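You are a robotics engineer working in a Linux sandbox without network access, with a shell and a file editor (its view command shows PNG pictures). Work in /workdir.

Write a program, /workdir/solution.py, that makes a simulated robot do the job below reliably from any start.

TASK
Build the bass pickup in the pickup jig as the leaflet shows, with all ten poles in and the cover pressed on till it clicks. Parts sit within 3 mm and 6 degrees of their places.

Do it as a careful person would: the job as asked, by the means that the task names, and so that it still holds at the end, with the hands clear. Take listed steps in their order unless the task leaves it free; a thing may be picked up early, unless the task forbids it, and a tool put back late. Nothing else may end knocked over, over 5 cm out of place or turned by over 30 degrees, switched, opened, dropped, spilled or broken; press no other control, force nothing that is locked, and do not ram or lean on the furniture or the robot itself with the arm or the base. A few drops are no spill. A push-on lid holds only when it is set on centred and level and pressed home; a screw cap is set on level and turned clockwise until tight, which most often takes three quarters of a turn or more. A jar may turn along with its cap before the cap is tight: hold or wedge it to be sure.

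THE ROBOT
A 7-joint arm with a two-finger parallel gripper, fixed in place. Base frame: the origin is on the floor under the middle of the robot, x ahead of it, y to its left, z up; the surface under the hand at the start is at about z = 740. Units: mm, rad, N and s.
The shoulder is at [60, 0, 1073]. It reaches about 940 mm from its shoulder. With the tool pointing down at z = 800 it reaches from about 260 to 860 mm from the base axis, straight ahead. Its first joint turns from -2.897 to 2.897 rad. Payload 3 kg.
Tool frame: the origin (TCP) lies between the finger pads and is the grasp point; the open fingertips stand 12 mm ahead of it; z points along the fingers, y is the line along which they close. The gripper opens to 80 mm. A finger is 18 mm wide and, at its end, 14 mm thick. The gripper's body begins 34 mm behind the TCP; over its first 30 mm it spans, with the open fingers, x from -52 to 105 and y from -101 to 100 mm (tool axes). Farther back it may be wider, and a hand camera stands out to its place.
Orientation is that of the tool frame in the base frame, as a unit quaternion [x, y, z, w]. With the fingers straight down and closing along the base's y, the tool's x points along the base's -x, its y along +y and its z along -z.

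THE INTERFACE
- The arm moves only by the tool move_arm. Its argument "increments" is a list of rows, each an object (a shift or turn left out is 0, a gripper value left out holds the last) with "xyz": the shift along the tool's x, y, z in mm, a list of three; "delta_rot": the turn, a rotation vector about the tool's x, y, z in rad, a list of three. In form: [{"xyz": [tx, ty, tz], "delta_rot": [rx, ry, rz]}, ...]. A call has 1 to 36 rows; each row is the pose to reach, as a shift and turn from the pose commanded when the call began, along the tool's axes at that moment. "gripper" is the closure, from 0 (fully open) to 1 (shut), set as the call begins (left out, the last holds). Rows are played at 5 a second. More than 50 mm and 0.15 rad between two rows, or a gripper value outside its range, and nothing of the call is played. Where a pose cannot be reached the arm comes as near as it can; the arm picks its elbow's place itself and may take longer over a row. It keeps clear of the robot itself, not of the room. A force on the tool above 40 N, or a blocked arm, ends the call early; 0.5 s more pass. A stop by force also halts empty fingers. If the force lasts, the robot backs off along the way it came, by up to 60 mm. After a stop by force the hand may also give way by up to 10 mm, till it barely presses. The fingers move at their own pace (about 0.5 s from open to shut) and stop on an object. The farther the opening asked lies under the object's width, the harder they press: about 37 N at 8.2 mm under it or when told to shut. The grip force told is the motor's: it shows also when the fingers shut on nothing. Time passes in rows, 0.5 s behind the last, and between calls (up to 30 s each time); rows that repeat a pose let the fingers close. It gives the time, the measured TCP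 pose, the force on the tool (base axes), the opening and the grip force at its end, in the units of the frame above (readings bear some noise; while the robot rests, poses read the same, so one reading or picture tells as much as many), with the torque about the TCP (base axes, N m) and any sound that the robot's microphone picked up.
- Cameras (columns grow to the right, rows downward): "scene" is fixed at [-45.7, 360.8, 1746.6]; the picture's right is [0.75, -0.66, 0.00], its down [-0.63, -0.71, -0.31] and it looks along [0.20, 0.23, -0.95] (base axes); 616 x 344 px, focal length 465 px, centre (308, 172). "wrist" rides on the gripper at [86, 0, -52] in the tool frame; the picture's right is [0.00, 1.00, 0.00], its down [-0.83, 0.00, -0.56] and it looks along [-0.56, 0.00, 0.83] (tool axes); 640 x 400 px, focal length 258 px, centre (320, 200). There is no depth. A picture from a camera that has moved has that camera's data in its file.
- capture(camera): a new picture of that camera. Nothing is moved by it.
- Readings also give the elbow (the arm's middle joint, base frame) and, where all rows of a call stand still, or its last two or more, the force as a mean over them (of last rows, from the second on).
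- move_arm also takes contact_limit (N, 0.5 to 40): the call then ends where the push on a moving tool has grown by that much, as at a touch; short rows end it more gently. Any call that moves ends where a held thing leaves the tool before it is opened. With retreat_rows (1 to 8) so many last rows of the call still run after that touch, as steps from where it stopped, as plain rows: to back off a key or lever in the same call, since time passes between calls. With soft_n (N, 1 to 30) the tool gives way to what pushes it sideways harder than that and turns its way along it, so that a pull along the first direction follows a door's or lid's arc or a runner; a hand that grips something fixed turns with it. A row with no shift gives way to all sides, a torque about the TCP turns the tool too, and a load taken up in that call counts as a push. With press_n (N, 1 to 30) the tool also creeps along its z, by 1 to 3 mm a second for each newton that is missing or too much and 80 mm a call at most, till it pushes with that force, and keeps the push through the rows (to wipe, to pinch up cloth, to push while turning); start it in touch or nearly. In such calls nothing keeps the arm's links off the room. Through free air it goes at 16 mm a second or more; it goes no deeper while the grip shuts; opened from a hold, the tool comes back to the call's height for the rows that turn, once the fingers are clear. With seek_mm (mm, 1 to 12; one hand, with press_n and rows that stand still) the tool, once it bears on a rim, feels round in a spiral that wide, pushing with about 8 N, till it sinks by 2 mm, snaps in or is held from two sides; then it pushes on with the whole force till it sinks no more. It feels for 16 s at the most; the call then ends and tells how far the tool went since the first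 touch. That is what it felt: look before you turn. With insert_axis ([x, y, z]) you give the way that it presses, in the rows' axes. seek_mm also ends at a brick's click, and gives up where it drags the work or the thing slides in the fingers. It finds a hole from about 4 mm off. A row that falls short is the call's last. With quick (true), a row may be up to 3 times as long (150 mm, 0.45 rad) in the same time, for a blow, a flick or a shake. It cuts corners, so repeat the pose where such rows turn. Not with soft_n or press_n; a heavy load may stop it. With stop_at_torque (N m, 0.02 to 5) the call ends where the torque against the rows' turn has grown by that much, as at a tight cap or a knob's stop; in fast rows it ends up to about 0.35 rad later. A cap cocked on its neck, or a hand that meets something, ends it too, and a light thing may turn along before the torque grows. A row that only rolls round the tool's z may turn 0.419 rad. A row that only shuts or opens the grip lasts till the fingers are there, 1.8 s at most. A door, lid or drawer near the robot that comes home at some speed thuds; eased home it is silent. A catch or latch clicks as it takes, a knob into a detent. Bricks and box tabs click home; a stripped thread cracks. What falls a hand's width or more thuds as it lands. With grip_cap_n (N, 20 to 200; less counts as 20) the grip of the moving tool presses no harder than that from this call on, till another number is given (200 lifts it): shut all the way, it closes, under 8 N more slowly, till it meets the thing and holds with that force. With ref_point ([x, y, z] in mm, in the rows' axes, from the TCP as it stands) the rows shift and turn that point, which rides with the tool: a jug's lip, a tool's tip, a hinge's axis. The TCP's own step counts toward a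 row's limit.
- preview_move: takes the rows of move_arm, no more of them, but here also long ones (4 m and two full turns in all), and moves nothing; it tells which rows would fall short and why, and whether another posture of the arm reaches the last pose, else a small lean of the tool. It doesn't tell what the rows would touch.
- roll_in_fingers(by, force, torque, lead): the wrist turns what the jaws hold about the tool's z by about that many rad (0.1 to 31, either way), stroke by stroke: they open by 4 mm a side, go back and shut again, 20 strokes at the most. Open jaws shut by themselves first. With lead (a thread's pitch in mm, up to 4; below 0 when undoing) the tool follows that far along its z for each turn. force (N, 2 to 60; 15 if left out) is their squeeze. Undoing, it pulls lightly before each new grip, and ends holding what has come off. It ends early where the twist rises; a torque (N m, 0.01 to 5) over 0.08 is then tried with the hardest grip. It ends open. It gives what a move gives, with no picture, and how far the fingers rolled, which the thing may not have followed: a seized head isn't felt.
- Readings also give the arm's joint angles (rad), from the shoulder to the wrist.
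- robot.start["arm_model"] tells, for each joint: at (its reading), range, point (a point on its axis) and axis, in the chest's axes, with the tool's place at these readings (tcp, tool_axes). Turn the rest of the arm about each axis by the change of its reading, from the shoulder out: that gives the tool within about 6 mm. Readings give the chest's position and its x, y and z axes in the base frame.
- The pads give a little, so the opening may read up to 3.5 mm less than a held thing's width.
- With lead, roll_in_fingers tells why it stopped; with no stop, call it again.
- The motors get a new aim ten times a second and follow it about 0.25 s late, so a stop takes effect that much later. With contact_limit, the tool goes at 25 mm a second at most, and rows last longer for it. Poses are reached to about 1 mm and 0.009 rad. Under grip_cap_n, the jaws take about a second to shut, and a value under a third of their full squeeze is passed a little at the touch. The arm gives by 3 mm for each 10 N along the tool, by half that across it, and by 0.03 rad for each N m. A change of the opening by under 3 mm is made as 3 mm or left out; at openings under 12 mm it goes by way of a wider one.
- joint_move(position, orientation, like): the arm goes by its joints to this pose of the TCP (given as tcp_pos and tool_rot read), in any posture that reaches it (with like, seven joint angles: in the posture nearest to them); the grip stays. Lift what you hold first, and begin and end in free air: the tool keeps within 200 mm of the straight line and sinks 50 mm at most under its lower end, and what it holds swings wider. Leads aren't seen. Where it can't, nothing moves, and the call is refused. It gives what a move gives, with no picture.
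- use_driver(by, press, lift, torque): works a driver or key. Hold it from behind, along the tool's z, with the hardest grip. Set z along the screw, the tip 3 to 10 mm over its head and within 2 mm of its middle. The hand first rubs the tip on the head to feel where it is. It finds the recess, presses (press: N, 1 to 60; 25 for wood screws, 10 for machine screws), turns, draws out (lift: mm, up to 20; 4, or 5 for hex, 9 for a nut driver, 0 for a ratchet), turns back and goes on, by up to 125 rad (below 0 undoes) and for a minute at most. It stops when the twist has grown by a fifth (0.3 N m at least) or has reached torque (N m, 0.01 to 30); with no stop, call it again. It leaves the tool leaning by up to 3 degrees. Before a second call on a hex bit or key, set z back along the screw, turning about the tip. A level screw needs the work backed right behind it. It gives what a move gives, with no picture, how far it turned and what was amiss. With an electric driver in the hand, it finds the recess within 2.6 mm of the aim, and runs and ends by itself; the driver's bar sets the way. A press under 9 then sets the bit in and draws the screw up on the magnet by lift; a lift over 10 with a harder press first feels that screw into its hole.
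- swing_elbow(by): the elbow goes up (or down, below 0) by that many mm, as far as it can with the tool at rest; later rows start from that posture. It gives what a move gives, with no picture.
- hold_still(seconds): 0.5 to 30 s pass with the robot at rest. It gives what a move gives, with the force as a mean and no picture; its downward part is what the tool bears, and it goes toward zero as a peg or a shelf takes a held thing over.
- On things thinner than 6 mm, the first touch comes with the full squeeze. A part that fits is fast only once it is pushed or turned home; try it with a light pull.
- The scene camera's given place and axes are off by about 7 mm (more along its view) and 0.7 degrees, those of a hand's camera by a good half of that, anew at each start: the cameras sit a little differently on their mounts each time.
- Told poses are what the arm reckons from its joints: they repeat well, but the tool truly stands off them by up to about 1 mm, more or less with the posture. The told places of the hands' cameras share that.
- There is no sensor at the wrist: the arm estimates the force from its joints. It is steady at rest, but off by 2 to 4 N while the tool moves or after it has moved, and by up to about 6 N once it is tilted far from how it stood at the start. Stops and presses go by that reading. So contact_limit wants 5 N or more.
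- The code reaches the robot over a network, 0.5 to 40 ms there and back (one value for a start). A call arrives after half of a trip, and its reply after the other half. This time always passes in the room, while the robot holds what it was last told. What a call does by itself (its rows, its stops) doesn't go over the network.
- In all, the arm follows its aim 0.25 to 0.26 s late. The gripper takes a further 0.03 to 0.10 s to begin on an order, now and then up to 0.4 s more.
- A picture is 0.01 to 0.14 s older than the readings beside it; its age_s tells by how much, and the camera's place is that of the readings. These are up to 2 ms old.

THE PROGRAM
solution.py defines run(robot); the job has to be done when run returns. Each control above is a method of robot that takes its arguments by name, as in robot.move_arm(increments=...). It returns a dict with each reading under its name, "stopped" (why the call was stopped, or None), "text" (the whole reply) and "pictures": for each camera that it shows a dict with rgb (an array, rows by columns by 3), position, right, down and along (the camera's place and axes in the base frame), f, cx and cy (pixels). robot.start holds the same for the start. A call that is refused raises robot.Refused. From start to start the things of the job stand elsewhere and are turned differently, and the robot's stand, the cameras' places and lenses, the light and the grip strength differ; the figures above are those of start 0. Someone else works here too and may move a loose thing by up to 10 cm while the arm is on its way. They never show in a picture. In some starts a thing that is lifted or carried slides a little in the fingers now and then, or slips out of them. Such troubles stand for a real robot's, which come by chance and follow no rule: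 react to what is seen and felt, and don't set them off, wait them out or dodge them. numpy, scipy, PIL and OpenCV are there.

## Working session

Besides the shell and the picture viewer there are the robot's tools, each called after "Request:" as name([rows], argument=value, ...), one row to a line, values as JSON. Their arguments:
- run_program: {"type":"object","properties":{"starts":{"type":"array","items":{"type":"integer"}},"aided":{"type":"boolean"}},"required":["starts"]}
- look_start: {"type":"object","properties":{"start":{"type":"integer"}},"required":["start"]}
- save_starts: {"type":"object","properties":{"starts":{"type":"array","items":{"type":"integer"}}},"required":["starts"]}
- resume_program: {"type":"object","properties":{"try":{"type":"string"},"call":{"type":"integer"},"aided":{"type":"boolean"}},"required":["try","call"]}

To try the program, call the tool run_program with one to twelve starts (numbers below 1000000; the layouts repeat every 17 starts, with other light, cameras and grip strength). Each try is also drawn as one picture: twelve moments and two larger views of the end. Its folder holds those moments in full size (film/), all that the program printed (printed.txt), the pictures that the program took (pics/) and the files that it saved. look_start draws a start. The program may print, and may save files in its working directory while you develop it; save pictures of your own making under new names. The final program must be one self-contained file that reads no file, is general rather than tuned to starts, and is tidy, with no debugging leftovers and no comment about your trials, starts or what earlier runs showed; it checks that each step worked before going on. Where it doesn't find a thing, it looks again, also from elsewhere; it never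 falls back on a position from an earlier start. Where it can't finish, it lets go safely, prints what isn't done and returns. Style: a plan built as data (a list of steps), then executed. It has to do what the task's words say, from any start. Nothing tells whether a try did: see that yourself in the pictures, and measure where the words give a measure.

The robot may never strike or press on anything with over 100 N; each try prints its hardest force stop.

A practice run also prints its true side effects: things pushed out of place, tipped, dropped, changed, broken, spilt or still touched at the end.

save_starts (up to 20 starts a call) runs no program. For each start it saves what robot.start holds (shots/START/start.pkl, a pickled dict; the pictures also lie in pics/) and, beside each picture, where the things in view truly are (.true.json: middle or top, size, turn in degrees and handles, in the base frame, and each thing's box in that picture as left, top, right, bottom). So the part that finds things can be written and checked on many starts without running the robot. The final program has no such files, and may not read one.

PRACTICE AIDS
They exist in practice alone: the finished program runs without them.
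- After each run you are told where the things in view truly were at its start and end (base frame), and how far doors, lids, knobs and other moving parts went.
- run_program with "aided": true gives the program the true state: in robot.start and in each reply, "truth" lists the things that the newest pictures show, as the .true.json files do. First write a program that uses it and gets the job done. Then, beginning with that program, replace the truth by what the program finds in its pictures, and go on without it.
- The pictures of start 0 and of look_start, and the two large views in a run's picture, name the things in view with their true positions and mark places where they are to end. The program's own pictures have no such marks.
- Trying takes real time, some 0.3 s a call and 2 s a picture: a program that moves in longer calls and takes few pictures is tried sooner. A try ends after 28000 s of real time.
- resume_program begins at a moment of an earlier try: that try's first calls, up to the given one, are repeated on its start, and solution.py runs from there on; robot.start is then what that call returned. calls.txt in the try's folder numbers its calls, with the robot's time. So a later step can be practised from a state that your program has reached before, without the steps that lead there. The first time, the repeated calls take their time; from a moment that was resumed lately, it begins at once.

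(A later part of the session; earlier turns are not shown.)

Request:
run_program(starts=[193,194,195,196,197,198,199,200,201,202,203,204])

```text
start 193: the program ran to its end; ended at 714 s after 444 calls; force stops 0; side effects: none; picture: runs/058_start193/film.png
truly, at the start (base frame, mm): green baseplate middle [487.0, 575.0, 758.0], turned -60.0 degrees; wound bass coil middle [377.0, 348.0, 747.0], turned 135.0 degrees; wound bass coil middle [411.0, 473.0, 747.0], turned 52.0 degrees; pole piece middle [596.0, 312.0, 750.0], turned 2.0 degrees; pole piece middle [815.0, 368.0, 750.0], turned 180.0 degrees; pole piece middle [604.0, 576.0, 750.0], turned 16.0 degrees; pole piece middle [603.0, 138.0, 750.0], turned -92.0 degrees; pole piece middle [464.0, 383.0, 750.0], turned -133.0 degrees; pole piece middle [672.0, 361.0, 750.0], turned 0.0 degrees; pole piece middle [643.0, 371.0, 750.0], turned -106.0 degrees; pole piece middle [743.0, 412.0, 750.0], turned 53.0 degrees; black bass cover middle [649.0, 487.0, 749.0], turned -54.0 degrees; baseplate rest middle [487.0, 575.0, 747.0], turned -60.0 degrees
truly, at the end (base frame, mm): green baseplate middle [535.0, 392.0, 760.0], turned -45.0 degrees; wound bass coil middle [526.0, 384.0, 766.0], turned 135.0 degrees; wound bass coil middle [543.0, 400.0, 766.0], turned 135.0 degrees; pole piece middle [518.0, 425.0, 769.0], turned -3.0 degrees; pole piece middle [539.0, 372.0, 769.0], turned 57.0 degrees; pole piece middle [527.0, 384.0, 769.0], turned -135.0 degrees; pole piece middle [556.0, 388.0, 769.0], turned -58.0 degrees; pole piece middle [515.0, 397.0, 769.0], turned -106.0 degrees; pole piece middle [568.0, 376.0, 769.0], turned -51.0 degrees; pole piece middle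 [551.0, 360.0, 769.0], turned -160.0 degrees; pole piece middle [543.0, 401.0, 769.0], turned -5.0 degrees; pole piece middle [531.0, 413.0, 769.0], turned -141.0 degrees; pole piece middle [502.0, 409.0, 769.0], turned 70.0 degrees; black bass cover middle [535.0, 392.0, 768.0], turned -45.0 degrees; baseplate rest middle [487.0, 575.0, 747.0], turned -60.0 degrees; drilled pole block middle [729.0, 292.0, 749.0], turned -42.0 degrees
set coil 2 on its pins: the coil is not where it was
put in pole 10: the part slipped out of the fingers
set the cover on: the part slipped out of the fingers
set the cover on: the part slipped out of the fingers
The pickup is built and its cover has clicked.

start 194: the program ran to its end; ended at 467 s after 292 calls; force stops 0; side effects: none; picture: runs/058_start194/film.png
truly, at the start (base frame, mm): green baseplate middle [500.0, 574.0, 758.0], turned -64.0 degrees; wound bass coil middle [440.0, 323.0, 747.0], turned 114.0 degrees; wound bass coil middle [267.0, 416.0, 747.0], turned -144.0 degrees; pole piece middle [493.0, 343.0, 750.0], turned 91.0 degrees; pole piece middle [579.0, 293.0, 750.0], turned 114.0 degrees; pole piece middle [800.0, 273.0, 750.0], turned -138.0 degrees; pole piece middle [773.0, 349.0, 750.0], turned 0.0 degrees; pole piece middle [556.0, 257.0, 750.0], turned -116.0 degrees; pole piece middle [726.0, 388.0, 745.0], turned 123.0 degrees; pole piece middle [647.0, 169.0, 750.0], turned 170.0 degrees; black bass cover middle [648.0, 467.0, 749.0], turned -42.0 degrees
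truly, at the end (base frame, mm): green baseplate middle [535.0, 392.0, 760.0], turned -45.0 degrees; wound bass coil middle [543.0, 400.0, 766.0], turned 135.0 degrees; wound bass coil middle [527.0, 385.0, 766.0], turned 135.0 degrees; pole piece middle [502.0, 409.0, 769.0], turned 77.0 degrees; pole piece middle [518.0, 425.0, 769.0], turned 88.0 degrees; pole piece middle [543.0, 401.0, 769.0], turned 120.0 degrees; pole piece middle [556.0, 388.0, 769.0], turned 21.0 degrees; pole piece middle [539.0, 372.0, 769.0], turned -122.0 degrees; pole piece middle [515.0, 397.0, 769.0], turned 79.0 degrees; pole piece middle [568.0, 376.0, 769.0], turned -120.0 degrees; pole piece middle [531.0, 412.0, 769.0], turned 21.0 degrees; pole piece middle [551.0, 360.0, 769.0], turned 19.0 degrees; pole piece middle [527.0, 385.0, 769.0], turned 167.0 degrees; black bass cover middle [535.0, 392.0, 768.0], turned -45.0 degrees; baseplate rest middle [500.0, 574.0, 747.0], turned -64.0 degrees; drilled pole block middle [679.0, 283.0, 749.0], turned -45.0 degrees
The pickup is built and its cover has clicked.

start 195: the program ran to its end; ended at 684 s after 437 calls; force stops 1, the hardest at 40 N; side effects: none; picture: runs/058_start195/film.png
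truly, at the start (base frame, mm): green baseplate middle [767.0, -76.0, 758.0], turned -105.0 degrees; wound bass coil middle [467.0, -161.0, 747.0], turned -26.0 degrees; wound bass coil middle [447.0, -72.0, 747.0], turned -161.0 degrees; pole piece middle [774.0, -177.0, 750.0], turned -73.0 degrees; pole piece middle [719.0, -170.0, 750.0], turned 1.0 degrees; pole piece middle [515.0, 49.0, 750.0], turned -162.0 degrees; pole piece middle [785.0, 32.0, 750.0], turned 166.0 degrees; pole piece middle [647.0, -343.0, 750.0], turned 36.0 degrees; pole piece middle [793.0, -211.0, 750.0], turned 131.0 degrees; pole piece middle [667.0, -41.0, 750.0], turned 81.0 degrees; pole piece middle [658.0, -386.0, 750.0], turned -159.0 degrees; pole piece middle [482.0, -296.0, 750.0], turned -28.0 degrees; pole piece middle [752.0, -259.0, 750.0], turned -72.0 degrees; black bass cover middle [703.0, 124.0, 749.0], turned -84.0 degrees
truly, at the end (base frame, mm): green baseplate middle [606.0, -100.0, 760.0], turned -90.0 degrees; wound bass coil middle [617.0, -99.0, 766.0], turned -90.0 degrees; wound bass coil middle [594.0, -99.0, 766.0], turned -90.0 degrees; pole piece middle [617.0, -99.0, 769.0], turned 11.0 degrees; pole piece middle [594.0, -117.0, 769.0], turned 144.0 degrees; pole piece middle [617.0, -82.0, 769.0], turned -72.0 degrees; pole piece middle [594.0, -134.0, 769.0], turned 100.0 degrees; pole piece middle [594.0, -81.0, 769.0], turned 81.0 degrees; pole piece middle [617.0, -134.0, 769.0], turned -139.0 degrees; pole piece middle [617.0, -65.0, 769.0], turned 80.0 degrees; pole piece middle [595.0, -99.0, 769.0], turned -158.0 degrees; pole piece middle [595.0, -64.0, 769.0], turned -93.0 degrees; pole piece middle [617.0, -117.0, 769.0], turned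 -22.0 degrees; black bass cover middle [606.0, -100.0, 768.0], turned -90.0 degrees; baseplate rest middle [767.0, -76.0, 747.0], turned -105.0 degrees; drilled pole block middle [630.0, -280.0, 749.0], turned -90.0 degrees
set coil 2 on its pins: the part slipped out of the fingers
put in pole 2: the part slipped out of the fingers
put in pole 6: the part slipped out of the fingers
The pickup is built and its cover has clicked.

start 196: the program ran to its end; ended at 745 s after 454 calls; force stops 0; side effects: none; picture: runs/058_start196/film.png
truly, at the start (base frame, mm): green baseplate middle [151.0, 750.0, 758.0], turned -11.0 degrees; wound bass coil middle [-41.0, 543.0, 747.0], turned 84.0 degrees; wound bass coil middle [-206.0, 624.0, 747.0], turned -58.0 degrees; pole piece middle [388.0, 614.0, 750.0], turned -89.0 degrees; pole piece middle [9.0, 611.0, 750.0], turned -53.0 degrees; pole piece middle [28.0, 661.0, 750.0], turned -127.0 degrees; pole piece middle [191.0, 502.0, 750.0], turned -146.0 degrees; pole piece middle [371.0, 524.0, 750.0], turned 147.0 degrees; pole piece middle [16.0, 534.0, 750.0], turned -82.0 degrees; pole piece middle [210.0, 549.0, 750.0], turned 45.0 degrees; black bass cover middle [93.0, 444.0, 749.0], turned 4.0 degrees
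truly, at the end (base frame, mm): green baseplate middle [100.0, 605.0, 760.0], turned 0.0 degrees; wound bass coil middle [100.0, 617.0, 766.0], turned 0.0 degrees; wound bass coil middle [101.0, 594.0, 766.0], turned 0.0 degrees; pole piece middle [83.0, 594.0, 769.0], turned -22.0 degrees; pole piece middle [65.0, 617.0, 769.0], turned -38.0 degrees; pole piece middle [101.0, 594.0, 769.0], turned -49.0 degrees; pole piece middle [118.0, 594.0, 769.0], turned -157.0 degrees; pole piece middle [100.0, 617.0, 769.0], turned -145.0 degrees; pole piece middle [66.0, 594.0, 769.0], turned 108.0 degrees; pole piece middle [118.0, 617.0, 769.0], turned -178.0 degrees; pole piece middle [135.0, 617.0, 769.0], turned 2.0 degrees; pole piece middle [135.0, 594.0, 769.0], turned -82.0 degrees; pole piece middle [83.0, 617.0, 769.0], turned 66.0 degrees; black bass cover middle [100.0, 605.0, 768.0], turned 0.0 degrees; baseplate rest middle [151.0, 750.0, 747.0], turned -11.0 degrees; drilled pole block middle [280.0, 630.0, 749.0], turned 0.0 degrees
put in pole 1: the pole is not in its hole
put in pole 1: the hole is not free
put in pole 10: found no way to take the pole
The pickup is built and its cover has clicked.

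start 197: the program ran to its end; ended at 416 s after 268 calls; force stops 0; side effects: none; picture: runs/058_start197/film.png
truly, at the start (base frame, mm): green baseplate middle [85.0, 733.0, 758.0], turned -21.0 degrees; wound bass coil middle [69.0, 498.0, 747.0], turned 7.0 degrees; wound bass coil middle [-61.0, 636.0, 747.0], turned -29.0 degrees; pole piece middle [249.0, 516.0, 750.0], turned 158.0 degrees; pole piece middle [336.0, 785.0, 750.0], turned -11.0 degrees; pole piece middle [261.0, 467.0, 750.0], turned 58.0 degrees; pole piece middle [276.0, 560.0, 750.0], turned -59.0 degrees; pole piece middle [395.0, 521.0, 750.0], turned -90.0 degrees; pole piece middle [386.0, 687.0, 750.0], turned 74.0 degrees; pole piece middle [298.0, 485.0, 750.0], turned 39.0 degrees; black bass cover middle [210.0, 725.0, 749.0], turned 0.0 degrees; drilled pole block middle [330.0, 630.0, 749.0], turned 0.0 degrees; control pot middle [557.0, 560.0, 757.0], turned 20.0 degrees; control pot middle [492.0, 626.0, 757.0], turned -35.0 degrees
truly, at the end (base frame, mm): green baseplate middle [150.0, 606.0, 760.0], turned 0.0 degrees; wound bass coil middle [150.0, 617.0, 766.0], turned 0.0 degrees; wound bass coil middle [150.0, 594.0, 766.0], turned 0.0 degrees; pole piece middle [149.0, 617.0, 769.0], turned 160.0 degrees; pole piece middle [185.0, 594.0, 769.0], turned 10.0 degrees; pole piece middle [185.0, 617.0, 769.0], turned 58.0 degrees; pole piece middle [167.0, 617.0, 769.0], turned 30.0 degrees; pole piece middle [132.0, 618.0, 769.0], turned 130.0 degrees; pole piece middle [167.0, 594.0, 769.0], turned -29.0 degrees; pole piece middle [150.0, 594.0, 769.0], turned -9.0 degrees; pole piece middle [133.0, 594.0, 769.0], turned 35.0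 degrees; pole piece middle [115.0, 618.0, 769.0], turned -46.0 degrees; pole piece middle [115.0, 594.0, 769.0], turned 100.0 degrees; black bass cover middle [150.0, 606.0, 768.0], turned 0.0 degrees; baseplate rest middle [85.0, 733.0, 747.0], turned -21.0 degrees; drilled pole block middle [330.0, 630.0, 749.0], turned 0.0 degrees
The pickup is built and its cover has clicked.

start 198: the program ran to its end; ended at 512 s after 312 calls; force stops 0; side effects: none; picture: runs/058_start198/film.png
truly, at the start (base frame, mm): green baseplate middle [737.0, 367.0, 758.0], turned -87.0 degrees; wound bass coil middle [727.0, 478.0, 747.0], turned 31.0 degrees; wound bass coil middle [518.0, 536.0, 747.0], turned -71.0 degrees; pole piece middle [646.0, 189.0, 750.0], turned 13.0 degrees; pole piece middle [532.0, 94.0, 750.0], turned 58.0 degrees; pole piece middle [764.0, 147.0, 750.0], turned 38.0 degrees; pole piece middle [556.0, 195.0, 750.0], turned -163.0 degrees; pole piece middle [499.0, 126.0, 750.0], turned -94.0 degrees; pole piece middle [711.0, 218.0, 750.0], turned 128.0 degrees; pole piece middle [681.0, 235.0, 745.0], turned 81.0 degrees; pole piece middle [676.0, 307.0, 750.0], turned 74.0 degrees; pole piece middle [748.0, 35.0, 745.0], turned 73.0 degrees; pole piece middle [512.0, 223.0, 750.0], turned 38.0 degrees; black bass cover middle [449.0, 347.0, 749.0], turned -45.0 degrees; control pot middle [560.0, -106.0, 757.0], turned -70.0 degrees; drilled pole block middle [646.0, 90.0, 749.0], turned -101.0 degrees
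truly, at the end (base frame, mm): green baseplate middle [604.0, 301.0, 760.0], turned -90.0 degrees; wound bass coil middle [594.0, 301.0, 766.0], turned 90.0 degrees; pole piece middle [615.0, 301.0, 769.0], turned 13.0 degrees; pole piece middle [593.0, 318.0, 769.0], turned 28.0 degrees; pole piece middle [594.0, 301.0, 769.0], turned 65.0 degrees; pole piece middle [616.0, 318.0, 769.0], turned -148.0 degrees; pole piece middle [593.0, 336.0, 769.0], turned -35.0 degrees; pole piece middle [616.0, 265.0, 769.0], turned 128.0 degrees; pole piece middle [593.0, 283.0, 769.0], turned 26.0 degrees; pole piece middle [616.0, 336.0, 769.0], turned 75.0 degrees; pole piece middle [594.0, 266.0, 769.0], turned -118.0 degrees; pole piece middle [616.0, 283.0, 769.0], turned 38.0 degrees; black bass cover middle [604.0, 301.0, 768.0], turned 90.0 degrees; baseplate rest middle [737.0, 367.0, 747.0], turned -87.0 degrees; drilled pole block middle [646.0, 90.0, 749.0], turned -101.0 degrees; bass pickup leaflet middle [915.0, 304.0, 873.0], turned -90.0 degrees
The pickup is built and its cover has clicked.

start 199: the program ran to its end; ended at 421 s after 275 calls; force stops 0; side effects: none; picture: runs/058_start199/film.png
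truly, at the start (base frame, mm): green baseplate middle [527.0, 669.0, 758.0], turned -58.0 degrees; wound bass coil middle [324.0, 474.0, 747.0], turned -65.0 degrees; wound bass coil middle [386.0, 649.0, 747.0], turned 75.0 degrees; pole piece middle [460.0, 368.0, 750.0], turned 168.0 degrees; pole piece middle [553.0, 351.0, 750.0], turned 114.0 degrees; pole piece middle [631.0, 465.0, 750.0], turned 31.0 degrees; pole piece middle [634.0, 262.0, 750.0], turned 4.0 degrees; pole piece middle [651.0, 602.0, 750.0], turned 6.0 degrees; pole piece middle [752.0, 410.0, 750.0], turned -143.0 degrees; pole piece middle [489.0, 381.0, 750.0], turned 53.0 degrees; pole piece middle [617.0, 639.0, 750.0], turned -63.0 degrees; pole piece middle [529.0, 286.0, 750.0], turned 164.0 degrees; black bass cover middle [600.0, 560.0, 749.0], turned -35.0 degrees; control pot middle [754.0, 179.0, 757.0], turned -25.0 degrees
truly, at the end (base frame, mm): green baseplate middle [498.0, 499.0, 760.0], turned -45.0 degrees; wound bass coil middle [507.0, 507.0, 766.0], turned -45.0 degrees; wound bass coil middle [490.0, 491.0, 766.0], turned 135.0 degrees; pole piece middle [482.0, 532.0, 769.0], turned -38.0 degrees; pole piece middle [507.0, 507.0, 769.0], turned 173.0 degrees; pole piece middle [503.0, 479.0, 769.0], turned 169.0 degrees; pole piece middle [519.0, 495.0, 769.0], turned 36.0 degrees; pole piece middle [466.0, 516.0, 769.0], turned 68.0 degrees; pole piece middle [490.0, 491.0, 769.0], turned 21.0 degrees; pole piece middle [478.0, 503.0, 769.0], turned -49.0 degrees; pole piece middle [494.0, 520.0, 769.0], turned 19.0 degrees; pole piece middle [515.0, 466.0, 769.0], turned -37.0 degrees; pole piece middle [532.0, 483.0, 769.0], turned 158.0 degrees;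 black bass cover middle [498.0, 499.0, 768.0], turned -45.0 degrees; baseplate rest middle [527.0, 669.0, 747.0], turned -58.0 degrees; drilled pole block middle [643.0, 389.0, 749.0], turned -45.0 degrees
The pickup is built and its cover has clicked.

start 200: the program ran to its end; ended at 442 s after 275 calls; force stops 0; side effects: none; picture: runs/058_start200/film.png
truly, at the start (base frame, mm): green baseplate middle [75.0, 725.0, 758.0], turned 0.0 degrees; wound bass coil middle [124.0, 483.0, 747.0], turned 168.0 degrees; wound bass coil middle [-53.0, 735.0, 747.0], turned -19.0 degrees; pole piece middle [374.0, 514.0, 750.0], turned 93.0 degrees; pole piece middle [272.0, 687.0, 750.0], turned -44.0 degrees; pole piece middle [317.0, 539.0, 750.0], turned 84.0 degrees; pole piece middle [365.0, 478.0, 750.0], turned 2.0 degrees; pole piece middle [236.0, 467.0, 750.0], turned -76.0 degrees; pole piece middle [284.0, 771.0, 750.0], turned -138.0 degrees; pole piece middle [407.0, 644.0, 750.0], turned 90.0 degrees; black bass cover middle [199.0, 718.0, 749.0], turned 151.0 degrees; baseplate rest middle [75.0, 725.0, 747.0], turned 0.0 degrees
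truly, at the end (base frame, mm): green baseplate middle [150.0, 606.0, 760.0], turned 0.0 degrees; wound bass coil middle [150.0, 617.0, 766.0], turned 180.0 degrees; wound bass coil middle [150.0, 594.0, 766.0], turned 0.0 degrees; pole piece middle [132.0, 595.0, 769.0], turned 133.0 degrees; pole piece middle [150.0, 594.0, 769.0], turned 60.0 degrees; pole piece middle [167.0, 618.0, 769.0], turned 94.0 degrees; pole piece middle [115.0, 617.0, 769.0], turned -44.0 degrees; pole piece middle [167.0, 594.0, 769.0], turned 134.0 degrees; pole piece middle [186.0, 594.0, 769.0], turned 172.0 degrees; pole piece middle [184.0, 618.0, 769.0], turned 4.0 degrees; pole piece middle [133.0, 618.0, 769.0], turned -76.0 degrees; pole piece middle [150.0, 617.0, 769.0], turned -59.0 degrees; pole piece middle [115.0, 595.0, 769.0], turned 160.0 degrees; black bass cover middle [150.0, 606.0, 768.0], turned 180.0 degrees; baseplate rest middle [75.0, 725.0, 747.0], turned 0.0 degrees; drilled pole block middle [330.0, 630.0, 749.0], turned 0.0 degrees
The pickup is built and its cover has clicked.

start 201: the program ran to its end; ended at 455 s after 287 calls; force stops 0; side effects: none; picture: runs/058_start201/film.png
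truly, at the start (base frame, mm): green baseplate middle [507.0, 605.0, 758.0], turned -32.0 degrees; wound bass coil middle [411.0, 293.0, 747.0], turned 43.0 degrees; wound bass coil middle [412.0, 577.0, 747.0], turned -59.0 degrees; pole piece middle [725.0, 466.0, 750.0], turned 167.0 degrees; pole piece middle [409.0, 503.0, 750.0], turned -86.0 degrees; pole piece middle [789.0, 318.0, 750.0], turned 3.0 degrees; pole piece middle [675.0, 244.0, 750.0], turned -130.0 degrees; pole piece middle [725.0, 316.0, 750.0], turned -27.0 degrees; pole piece middle [557.0, 231.0, 750.0], turned 55.0 degrees; pole piece middle [757.0, 264.0, 750.0], turned 57.0 degrees; pole piece middle [544.0, 267.0, 750.0], turned -55.0 degrees; pole piece middle [428.0, 509.0, 745.0], turned -140.0 degrees; pole piece middle [414.0, 405.0, 750.0], turned 107.0 degrees; black bass cover middle [630.0, 480.0, 749.0], turned -104.0 degrees; drilled pole block middle [643.0, 318.0, 749.0], turned -45.0 degrees
truly, at the end (base frame, mm): green baseplate middle [499.0, 429.0, 760.0], turned -45.0 degrees; wound bass coil middle [506.0, 437.0, 766.0], turned -45.0 degrees; wound bass coil middle [490.0, 421.0, 766.0], turned -44.0 degrees; pole piece middle [503.0, 409.0, 769.0], turned -171.0 degrees; pole piece middle [494.0, 450.0, 769.0], turned -173.0 degrees; pole piece middle [490.0, 421.0, 769.0], turned 58.0 degrees; pole piece middle [465.0, 446.0, 769.0], turned -64.0 degrees; pole piece middle [531.0, 413.0, 769.0], turned -22.0 degrees; pole piece middle [519.0, 425.0, 769.0], turned 50.0 degrees; pole piece middle [478.0, 433.0, 769.0], turned 133.0 degrees; pole piece middle [506.0, 437.0, 769.0], turned -117.0 degrees; pole piece middle [515.0, 396.0, 769.0], turned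 14.0 degrees; pole piece middle [482.0, 462.0, 769.0], turned 112.0 degrees; black bass cover middle [499.0, 429.0, 768.0], turned -45.0 degrees; baseplate rest middle [507.0, 605.0, 747.0], turned -32.0 degrees; drilled pole block middle [643.0, 318.0, 749.0], turned -45.0 degrees
The pickup is built and its cover has clicked.

start 202: the program ran to its end; ended at 423 s after 270 calls; force stops 0; side effects: none; picture: runs/058_start202/film.png
truly, at the start (base frame, mm): green baseplate middle [396.0, 648.0, 758.0], turned -67.0 degrees; wound bass coil middle [209.0, 443.0, 747.0], turned 44.0 degrees; wound bass coil middle [237.0, 703.0, 747.0], turned 138.0 degrees; pole piece middle [684.0, 440.0, 750.0], turned -72.0 degrees; pole piece middle [437.0, 361.0, 750.0], turned 170.0 degrees; pole piece middle [456.0, 282.0, 750.0], turned 165.0 degrees; pole piece middle [266.0, 491.0, 750.0], turned 72.0 degrees; pole piece middle [525.0, 424.0, 750.0], turned 67.0 degrees; pole piece middle [484.0, 547.0, 750.0], turned -130.0 degrees; pole piece middle [627.0, 547.0, 750.0], turned 170.0 degrees; pole piece middle [602.0, 330.0, 750.0], turned 140.0 degrees; pole piece middle [708.0, 392.0, 750.0], turned 169.0 degrees; pole piece middle [467.0, 391.0, 750.0], turned -58.0 degrees; black bass cover middle [326.0, 384.0, 749.0], turned -178.0 degrees
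truly, at the end (base frame, mm): green baseplate middle [428.0, 499.0, 760.0], turned -45.0 degrees; wound bass coil middle [437.0, 507.0, 766.0], turned 135.0 degrees; wound bass coil middle [420.0, 491.0, 766.0], turned 135.0 degrees; pole piece middle [433.0, 478.0, 769.0], turned -156.0 degrees; pole piece middle [449.0, 495.0, 769.0], turned 175.0 degrees; pole piece middle [408.0, 504.0, 769.0], turned -150.0 degrees; pole piece middle [462.0, 483.0, 769.0], turned 55.0 degrees; pole piece middle [436.0, 507.0, 769.0], turned 62.0 degrees; pole piece middle [412.0, 532.0, 769.0], turned -135.0 degrees; pole piece middle [396.0, 516.0, 769.0], turned 166.0 degrees; pole piece middle [421.0, 491.0, 769.0], turned 106.0 degrees; pole piece middle [446.0, 466.0, 769.0], turned 165.0 degrees; pole piece middle [425.0, 520.0, 769.0], turned -32.0 degrees; black bass cover middle [428.0, 499.0, 768.0], turned -45.0 degrees; baseplate rest middle [396.0, 648.0, 747.0], turned -67.0 degrees; drilled pole block middle [573.0, 389.0, 749.0], turned -45.0 degrees
The pickup is built and its cover has clicked.

start 203: the program ran to its end; ended at 428 s after 273 calls; force stops 0; side effects: none; picture: runs/058_start203/film.png
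truly, at the start (base frame, mm): green baseplate middle [113.0, 713.0, 758.0], turned 4.0 degrees; wound bass coil middle [47.0, 607.0, 747.0], turned -120.0 degrees; pole piece middle [223.0, 755.0, 750.0], turned -118.0 degrees; pole piece middle [448.0, 651.0, 750.0], turned -61.0 degrees; pole piece middle [183.0, 770.0, 750.0], turned 139.0 degrees; pole piece middle [311.0, 694.0, 750.0], turned -176.0 degrees; pole piece middle [134.0, 547.0, 750.0], turned -81.0 degrees; pole piece middle [295.0, 629.0, 750.0], turned -6.0 degrees; pole piece middle [280.0, 701.0, 750.0], turned 94.0 degrees; pole piece middle [384.0, 753.0, 750.0], turned 132.0 degrees; pole piece middle [428.0, 498.0, 750.0], turned 100.0 degrees; pole piece middle [433.0, 731.0, 750.0], turned -121.0 degrees; black bass cover middle [163.0, 449.0, 749.0], turned 115.0 degrees; baseplate rest middle [113.0, 713.0, 747.0], turned 4.0 degrees; drilled pole block middle [380.0, 630.0, 749.0], turned 0.0 degrees
truly, at the end (base frame, mm): green baseplate middle [200.0, 605.0, 760.0], turned 0.0 degrees; wound bass coil middle [200.0, 617.0, 766.0], turned -180.0 degrees; wound bass coil middle [200.0, 594.0, 766.0], turned -180.0 degrees; pole piece middle [217.0, 617.0, 769.0], turned -48.0 degrees; pole piece middle [183.0, 594.0, 769.0], turned -81.0 degrees; pole piece middle [235.0, 617.0, 769.0], turned -161.0 degrees; pole piece middle [200.0, 617.0, 769.0], turned -176.0 degrees; pole piece middle [200.0, 595.0, 769.0], turned -30.0 degrees; pole piece middle [165.0, 616.0, 769.0], turned -6.0 degrees; pole piece middle [183.0, 617.0, 769.0], turned 95.0 degrees; pole piece middle [218.0, 595.0, 769.0], turned 171.0 degrees; pole piece middle [165.0, 594.0, 769.0], turned 27.0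 degrees; pole piece middle [236.0, 595.0, 769.0], turned -72.0 degrees; black bass cover middle [200.0, 605.0, 768.0], turned -179.0 degrees; baseplate rest middle [113.0, 713.0, 747.0], turned 4.0 degrees; drilled pole block middle [380.0, 630.0, 749.0], turned 0.0 degrees
The pickup is built and its cover has clicked.

start 204: the program ran to its end; ended at 605 s after 376 calls; force stops 0; side effects: none; picture: runs/058_start204/film.png
truly, at the start (base frame, mm): green baseplate middle [43.0, 745.0, 758.0], turned 11.0 degrees; wound bass coil middle [-94.0, 620.0, 747.0], turned -169.0 degrees; wound bass coil middle [44.0, 496.0, 747.0], turned 131.0 degrees; pole piece middle [197.0, 590.0, 750.0], turned -144.0 degrees; pole piece middle [175.0, 777.0, 750.0], turned 4.0 degrees; pole piece middle [204.0, 795.0, 750.0], turned -154.0 degrees; pole piece middle [2.0, 589.0, 750.0], turned -165.0 degrees; pole piece middle [180.0, 542.0, 750.0], turned 141.0 degrees; pole piece middle [370.0, 518.0, 750.0], turned -46.0 degrees; pole piece middle [221.0, 490.0, 750.0], turned -42.0 degrees; pole piece middle [285.0, 531.0, 750.0], turned -153.0 degrees; pole piece middle [228.0, 616.0, 750.0], turned -14.0 degrees; pole piece middle [371.0, 660.0, 750.0], turned -103.0 degrees; black bass cover middle [361.0, 767.0, 749.0], turned 176.0 degrees; drilled pole block middle [280.0, 630.0, 749.0], turned 0.0 degrees; baseplate rest middle [43.0, 745.0, 747.0], turned 11.0 degrees
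truly, at the end (base frame, mm): green baseplate middle [101.0, 605.0, 760.0], turned 0.0 degrees; wound bass coil middle [101.0, 593.0, 766.0], turned -180.0 degrees; wound bass coil middle [101.0, 616.0, 766.0], turned -180.0 degrees; pole piece middle [66.0, 616.0, 769.0], turned -138.0 degrees; pole piece middle [136.0, 593.0, 769.0], turned 151.0 degrees; pole piece middle [101.0, 593.0, 769.0], turned -104.0 degrees; pole piece middle [101.0, 616.0, 769.0], turned -165.0 degrees; pole piece middle [83.0, 616.0, 769.0], turned -138.0 degrees; pole piece middle [83.0, 593.0, 769.0], turned -75.0 degrees; pole piece middle [118.0, 617.0, 769.0], turned -42.0 degrees; pole piece middle [136.0, 616.0, 769.0], turned 106.0 degrees; pole piece middle [119.0, 593.0, 769.0], turned -14.0 degrees; pole piece middle [66.0, 593.0, 769.0], turned -34.0 degrees; black bass cover middle [101.0, 605.0, 768.0], turned -180.0 degrees; baseplate rest middle [43.0, 745.0, 747.0], turned 11.0 degrees; drilled pole block middle [280.0, 630.0, 749.0], turned 0.0 degrees
set coil 2 on its pins: the part slipped out of the fingers
put in pole 5: the part slipped out of the fingers
The pickup is built and its cover has clicked.
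```

```bash
cd /workdir && ls runs/058_start195 | head; grep -n -i "stop\|force\|block" runs/058_start195/calls.txt | head -20; head -5 runs/058_start195/calls.txt | cut -c1-400; cat src/5_arm.py
```

```text
calls.txt
film
film.png
pics
printed.txt
solution.py
1 0.0 s preview_move
2 0.0 s capture
3 2.6 s preview_move
4 4.5 s move_arm
5 4.5 s capture
# ---------------------------------------------------------------------------- moving

SHOULDER = np.array([60.0, 0.0, 1073.0])
AT_EASE = [0.9, 0.1, 0, 2.0, 0, 0.9, 0]  # joint angles in rad


def bearing(position):
    return heading(np.asarray(position)[:2] - SHOULDER[:2])


def lean_and_yaw(pose):
    """A tool pose as the lean from upright (rotation vector) and the yaw, counted as the wrist winds."""
    axis = np.cross([0, 0, -1], pose[:3, 2])
    lean = axis / max(np.linalg.norm(axis), 1e-9) * np.degrees(np.arccos(np.clip(-pose[2, 2], -1, 1)))
    yaw = heading(-(nudge([0, 0, 0, *-lean]) @ pose)[:3, 0])
    middle = bearing(pose[:3, 3] - 200 * pose[:3, 2]) + 45
    return lean, middle + wrap(yaw - middle)


def strain(pose):
    """How near a tool pose is to the arm's limits: 0 is at ease, from 1 on it is out of reach."""
    flange = pose[:3, 3] - 207 * pose[:3, 2] - SHOULDER
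    outward = flange - (flange @ pose[:3, 2]) * pose[:3, 2]
    stretch = np.linalg.norm(flange - 88 * outward / np.linalg.norm(outward))
    wound = abs(lean_and_yaw(pose)[1] - bearing(flange + SHOULDER) - 45)
    return max(0.0, (stretch - 690) / 24, (260 - stretch) / 50, (wound - 135) / 20)


def path(start, end, stride, twist=7.5):
    """Poses on the straight way from start to end, at most stride mm and twist degrees apart."""
    (lean_a, yaw_a), (lean_b, yaw_b) = lean_and_yaw(start), lean_and_yaw(end)
    way = end[:3, 3] - start[:3, 3]
    angle = np.linalg.norm(lean_b - lean_a) + abs(yaw_b - yaw_a)
    count = int(max(np.linalg.norm(way) / stride, angle / twist)) + 1
    return [shift(*(start[:3, 3] + t * way)) @ nudge([0, 0, 0, *(lean_a + t * (lean_b - lean_a))])
            @ hand_pose((0, 0, 0), yaw_a + t * (yaw_b - yaw_a)) for t in np.arange(1, count + 1) / count]


class Arm:
    """Moves the tool to poses in the base frame and keeps track of the commanded pose."""

    def __init__(self, robot):
        self.robot, self.reading, self.eye = robot, robot.start, NOMINAL_EYE
        self.aim, self.held_width, self.clicked = self.tool, 0, False

    @property
    def tool(self):
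        pose = shift(*self.reading["tcp_pos"])
        pose[:3, :3] = Rotation.from_quat(self.reading["tool_rot"]).as_matrix()
        return pose

    @property
    def opening(self):
        return self.reading["grip_width"]

    @property
    def twisted(self):
        """Whether the first and the third joint have wound against each other."""
        return abs(self.reading["joint angles"][2]) > 1.0

    def pose_at(self, angles):
        """The tool's pose at these joint angles."""
        model, pose = self.robot.start["arm_model"], shift(*self.robot.start["chest position"])
        for point, axis, change in zip(model["point"], model["axis"], np.degrees(np.subtract(angles, model["at"]))):
            pose = pose @ nudge([*point, *np.multiply(axis, change)]) @ inv(shift(*point))
        tool = shift(*model["tcp"])
        tool[:3, :3] = np.transpose(model["tool_axes"])
        return pose @ tool

    def joint_move(self, pose, like):
        """Goes to a pose by the joints, in the posture nearest to one, if there is a way."""
        with suppress(self.robot.Refused):
            self.reading = self.robot.joint_move(position=pose[:3, 3].tolist(), like=[float(angle) for angle in like],
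                                                 orientation=Rotation.from_matrix(pose[:3, :3]).as_quat().tolist())
            self.aim = self.tool

    def untwist(self, pose):
        self.joint_move(pose, [np.radians(bearing(pose[:3, 3])), *AT_EASE[1:]])

    def come_over(self):
        """Turns a little to the left, stretches the elbow, stands upright and comes down in front."""
        turned = np.add(self.reading["joint angles"], [0.2, 0, 0, 0, 0, 0, 0])
        stretched, upright = [*turned[:3], 0.8, *turned[4:]], [0.9, 0, 0, 0.6, 0, 1.5, turned[6]]
        for posture in (turned, stretched, upright, AT_EASE):
            for angles in np.linspace(self.reading["joint angles"], posture, 3)[1:]:
                self.joint_move(self.pose_at(angles), angles)
        if np.abs(np.subtract(self.reading["joint angles"], AT_EASE)).max() > 0.8:
            raise Trouble("the arm found no way to the front")

    def rows(self, poses):
        steps = [inv(self.aim) @ pose for pose in poses]
        return [{"xyz": step[:3, 3].tolist(), "delta_rot": Rotation.from_matrix(step[:3, :3]).as_rotvec().tolist()}
                for step in steps]

    def preview(self, *waypoints):
        poses = [pose for a, b in zip((self.aim, *waypoints), waypoints) for pose in path(a, b, 200, 60)]
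        return self.robot.preview_move(increments=self.rows(poses))["text"]

    def can_reach(self, *waypoints):
        return "every row is in reach" in self.preview(*waypoints)

    def meets_body(self, pose):
        return "robot's body" in self.preview(pose)

    def play(self, poses, **options):
        """Plays the poses as one call; tells whether it was stopped early."""
        self.reading = self.robot.move_arm(increments=self.rows(poses), **options)
        stopped, text = bool(self.reading["stopped"]), self.reading["text"]
        self.clicked |= bool(re.search("heard:.*(snap|click)", text))
        if "now the measured one" in text or "press_n" in options:
            self.aim = self.tool
        elif stopped or "out of reach" in text:
            self.aim = min(poses, key=lambda pose: np.abs((pose - self.tool) * [300, 300, 300, 1]).sum()).copy()
            self.aim[:3, 3] = self.tool[:3, 3]
        else:
            self.aim = poses[-1].copy()
        if self.opening < self.held_width - 4.5:
            self.held_width = 0
            raise Trouble("the part slipped out of the fingers")
        return stopped

    def glide(self, poses, **options):
        """Plays poses along which nothing should be in the way."""
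        for first in range(0, len(poses), 36):
            if self.play(poses[first:first + 36], **options):
                raise Trouble(f"the arm was stopped ({self.reading['stopped']})")

    def go(self, *waypoints, stride=35, opening=None):
        """Goes through free air from pose to pose and comes to rest at the last."""
        poses = [pose for a, b in zip((self.aim, *waypoints), waypoints) for pose in path(a, b, stride) + [b]]
        self.glide(poses, **({} if opening is None else {"gripper": 1 - opening / 80}))
        self.arrive()
        miss = inv(self.aim) @ self.tool
        self.aim = self.aim @ nudge(np.r_[miss[:3, 3], Rotation.from_matrix(miss[:3, :3]).as_rotvec(True)] * 0.3)

    def arrive(self):
        """Makes up for a miss of the aim in free air."""
        target = self.aim
        for settled in (False, True, False, True):
            if np.linalg.norm((self.tool - target)[:3, 3]) < 1.4:
                break
            if settled:
                self.aim = self.tool
            self.glide(path(self.aim, target, 4)[:33] + [target] * 2)

    def lower(self, target, slow_from, force=7):
        """Goes down to a pose, the last mm slowly, and stops at a touch; gives by how much it fell short."""
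        poses = path(self.aim, raised(target, slow_from), 4, 2) + path(raised(target, slow_from), target, 1.5)
        touched = any(self.play(poses[first:first + 36], contact_limit=force) for first in range(0, len(poses), 36))
        short = self.tool[2, 3] - target[2, 3]
        return short if touched or short > 1.4 else 0

    def feel_in(self, width):
        """Feels round on a rim till the held thing sinks in."""
        down = self.aim[:3, :3].T @ [0, 0, -1]
        self.play([self.aim] * 2, press_n=8, seek_mm=width, insert_axis=down.tolist())

    def grip(self, width):
        self.play([self.aim] * 6, gripper=1, grip_cap_n=30)
        if not width - 3.6 < self.opening < width + 1.5:
            raise Trouble(f"the fingers closed to {self.opening:.1f} mm instead of {width}")
        self.held_width = width

    def release(self, opening):
        self.held_width = 0
        for _ in range(2):
            if not self.play([self.aim] * 3, gripper=1 - min(opening, 80) / 80):
                break

    def ease_off(self):
        """Lifts the fingers just off what they rest on, so that they don't catch on it as they open."""
        self.play([raised(self.aim, self.tool[2, 3] + 0.8 - self.aim[2, 3])])

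    def look(self):
        data = self.robot.capture(camera="wrist")["pictures"]["wrist"]
        return Picture(data, self.reading["tcp_pos"], self.opening, self.eye)


def viewpoint(point, yaw, pitch, distance):
    """A tool pose in reach from which the camera sees a point at that distance, just clear of the fingers."""
    poses = [hand_pose((0, 0, 0), yaw, pitch + more) for more in range(0, 45, 5)]
    poses = [shift(*(point - apply(pose @ NOMINAL_EYE, [0, -0.1 * distance, distance]))) @ pose for pose in poses]
    return min(poses, key=lambda pose: max(strain(pose), 0.7))
```

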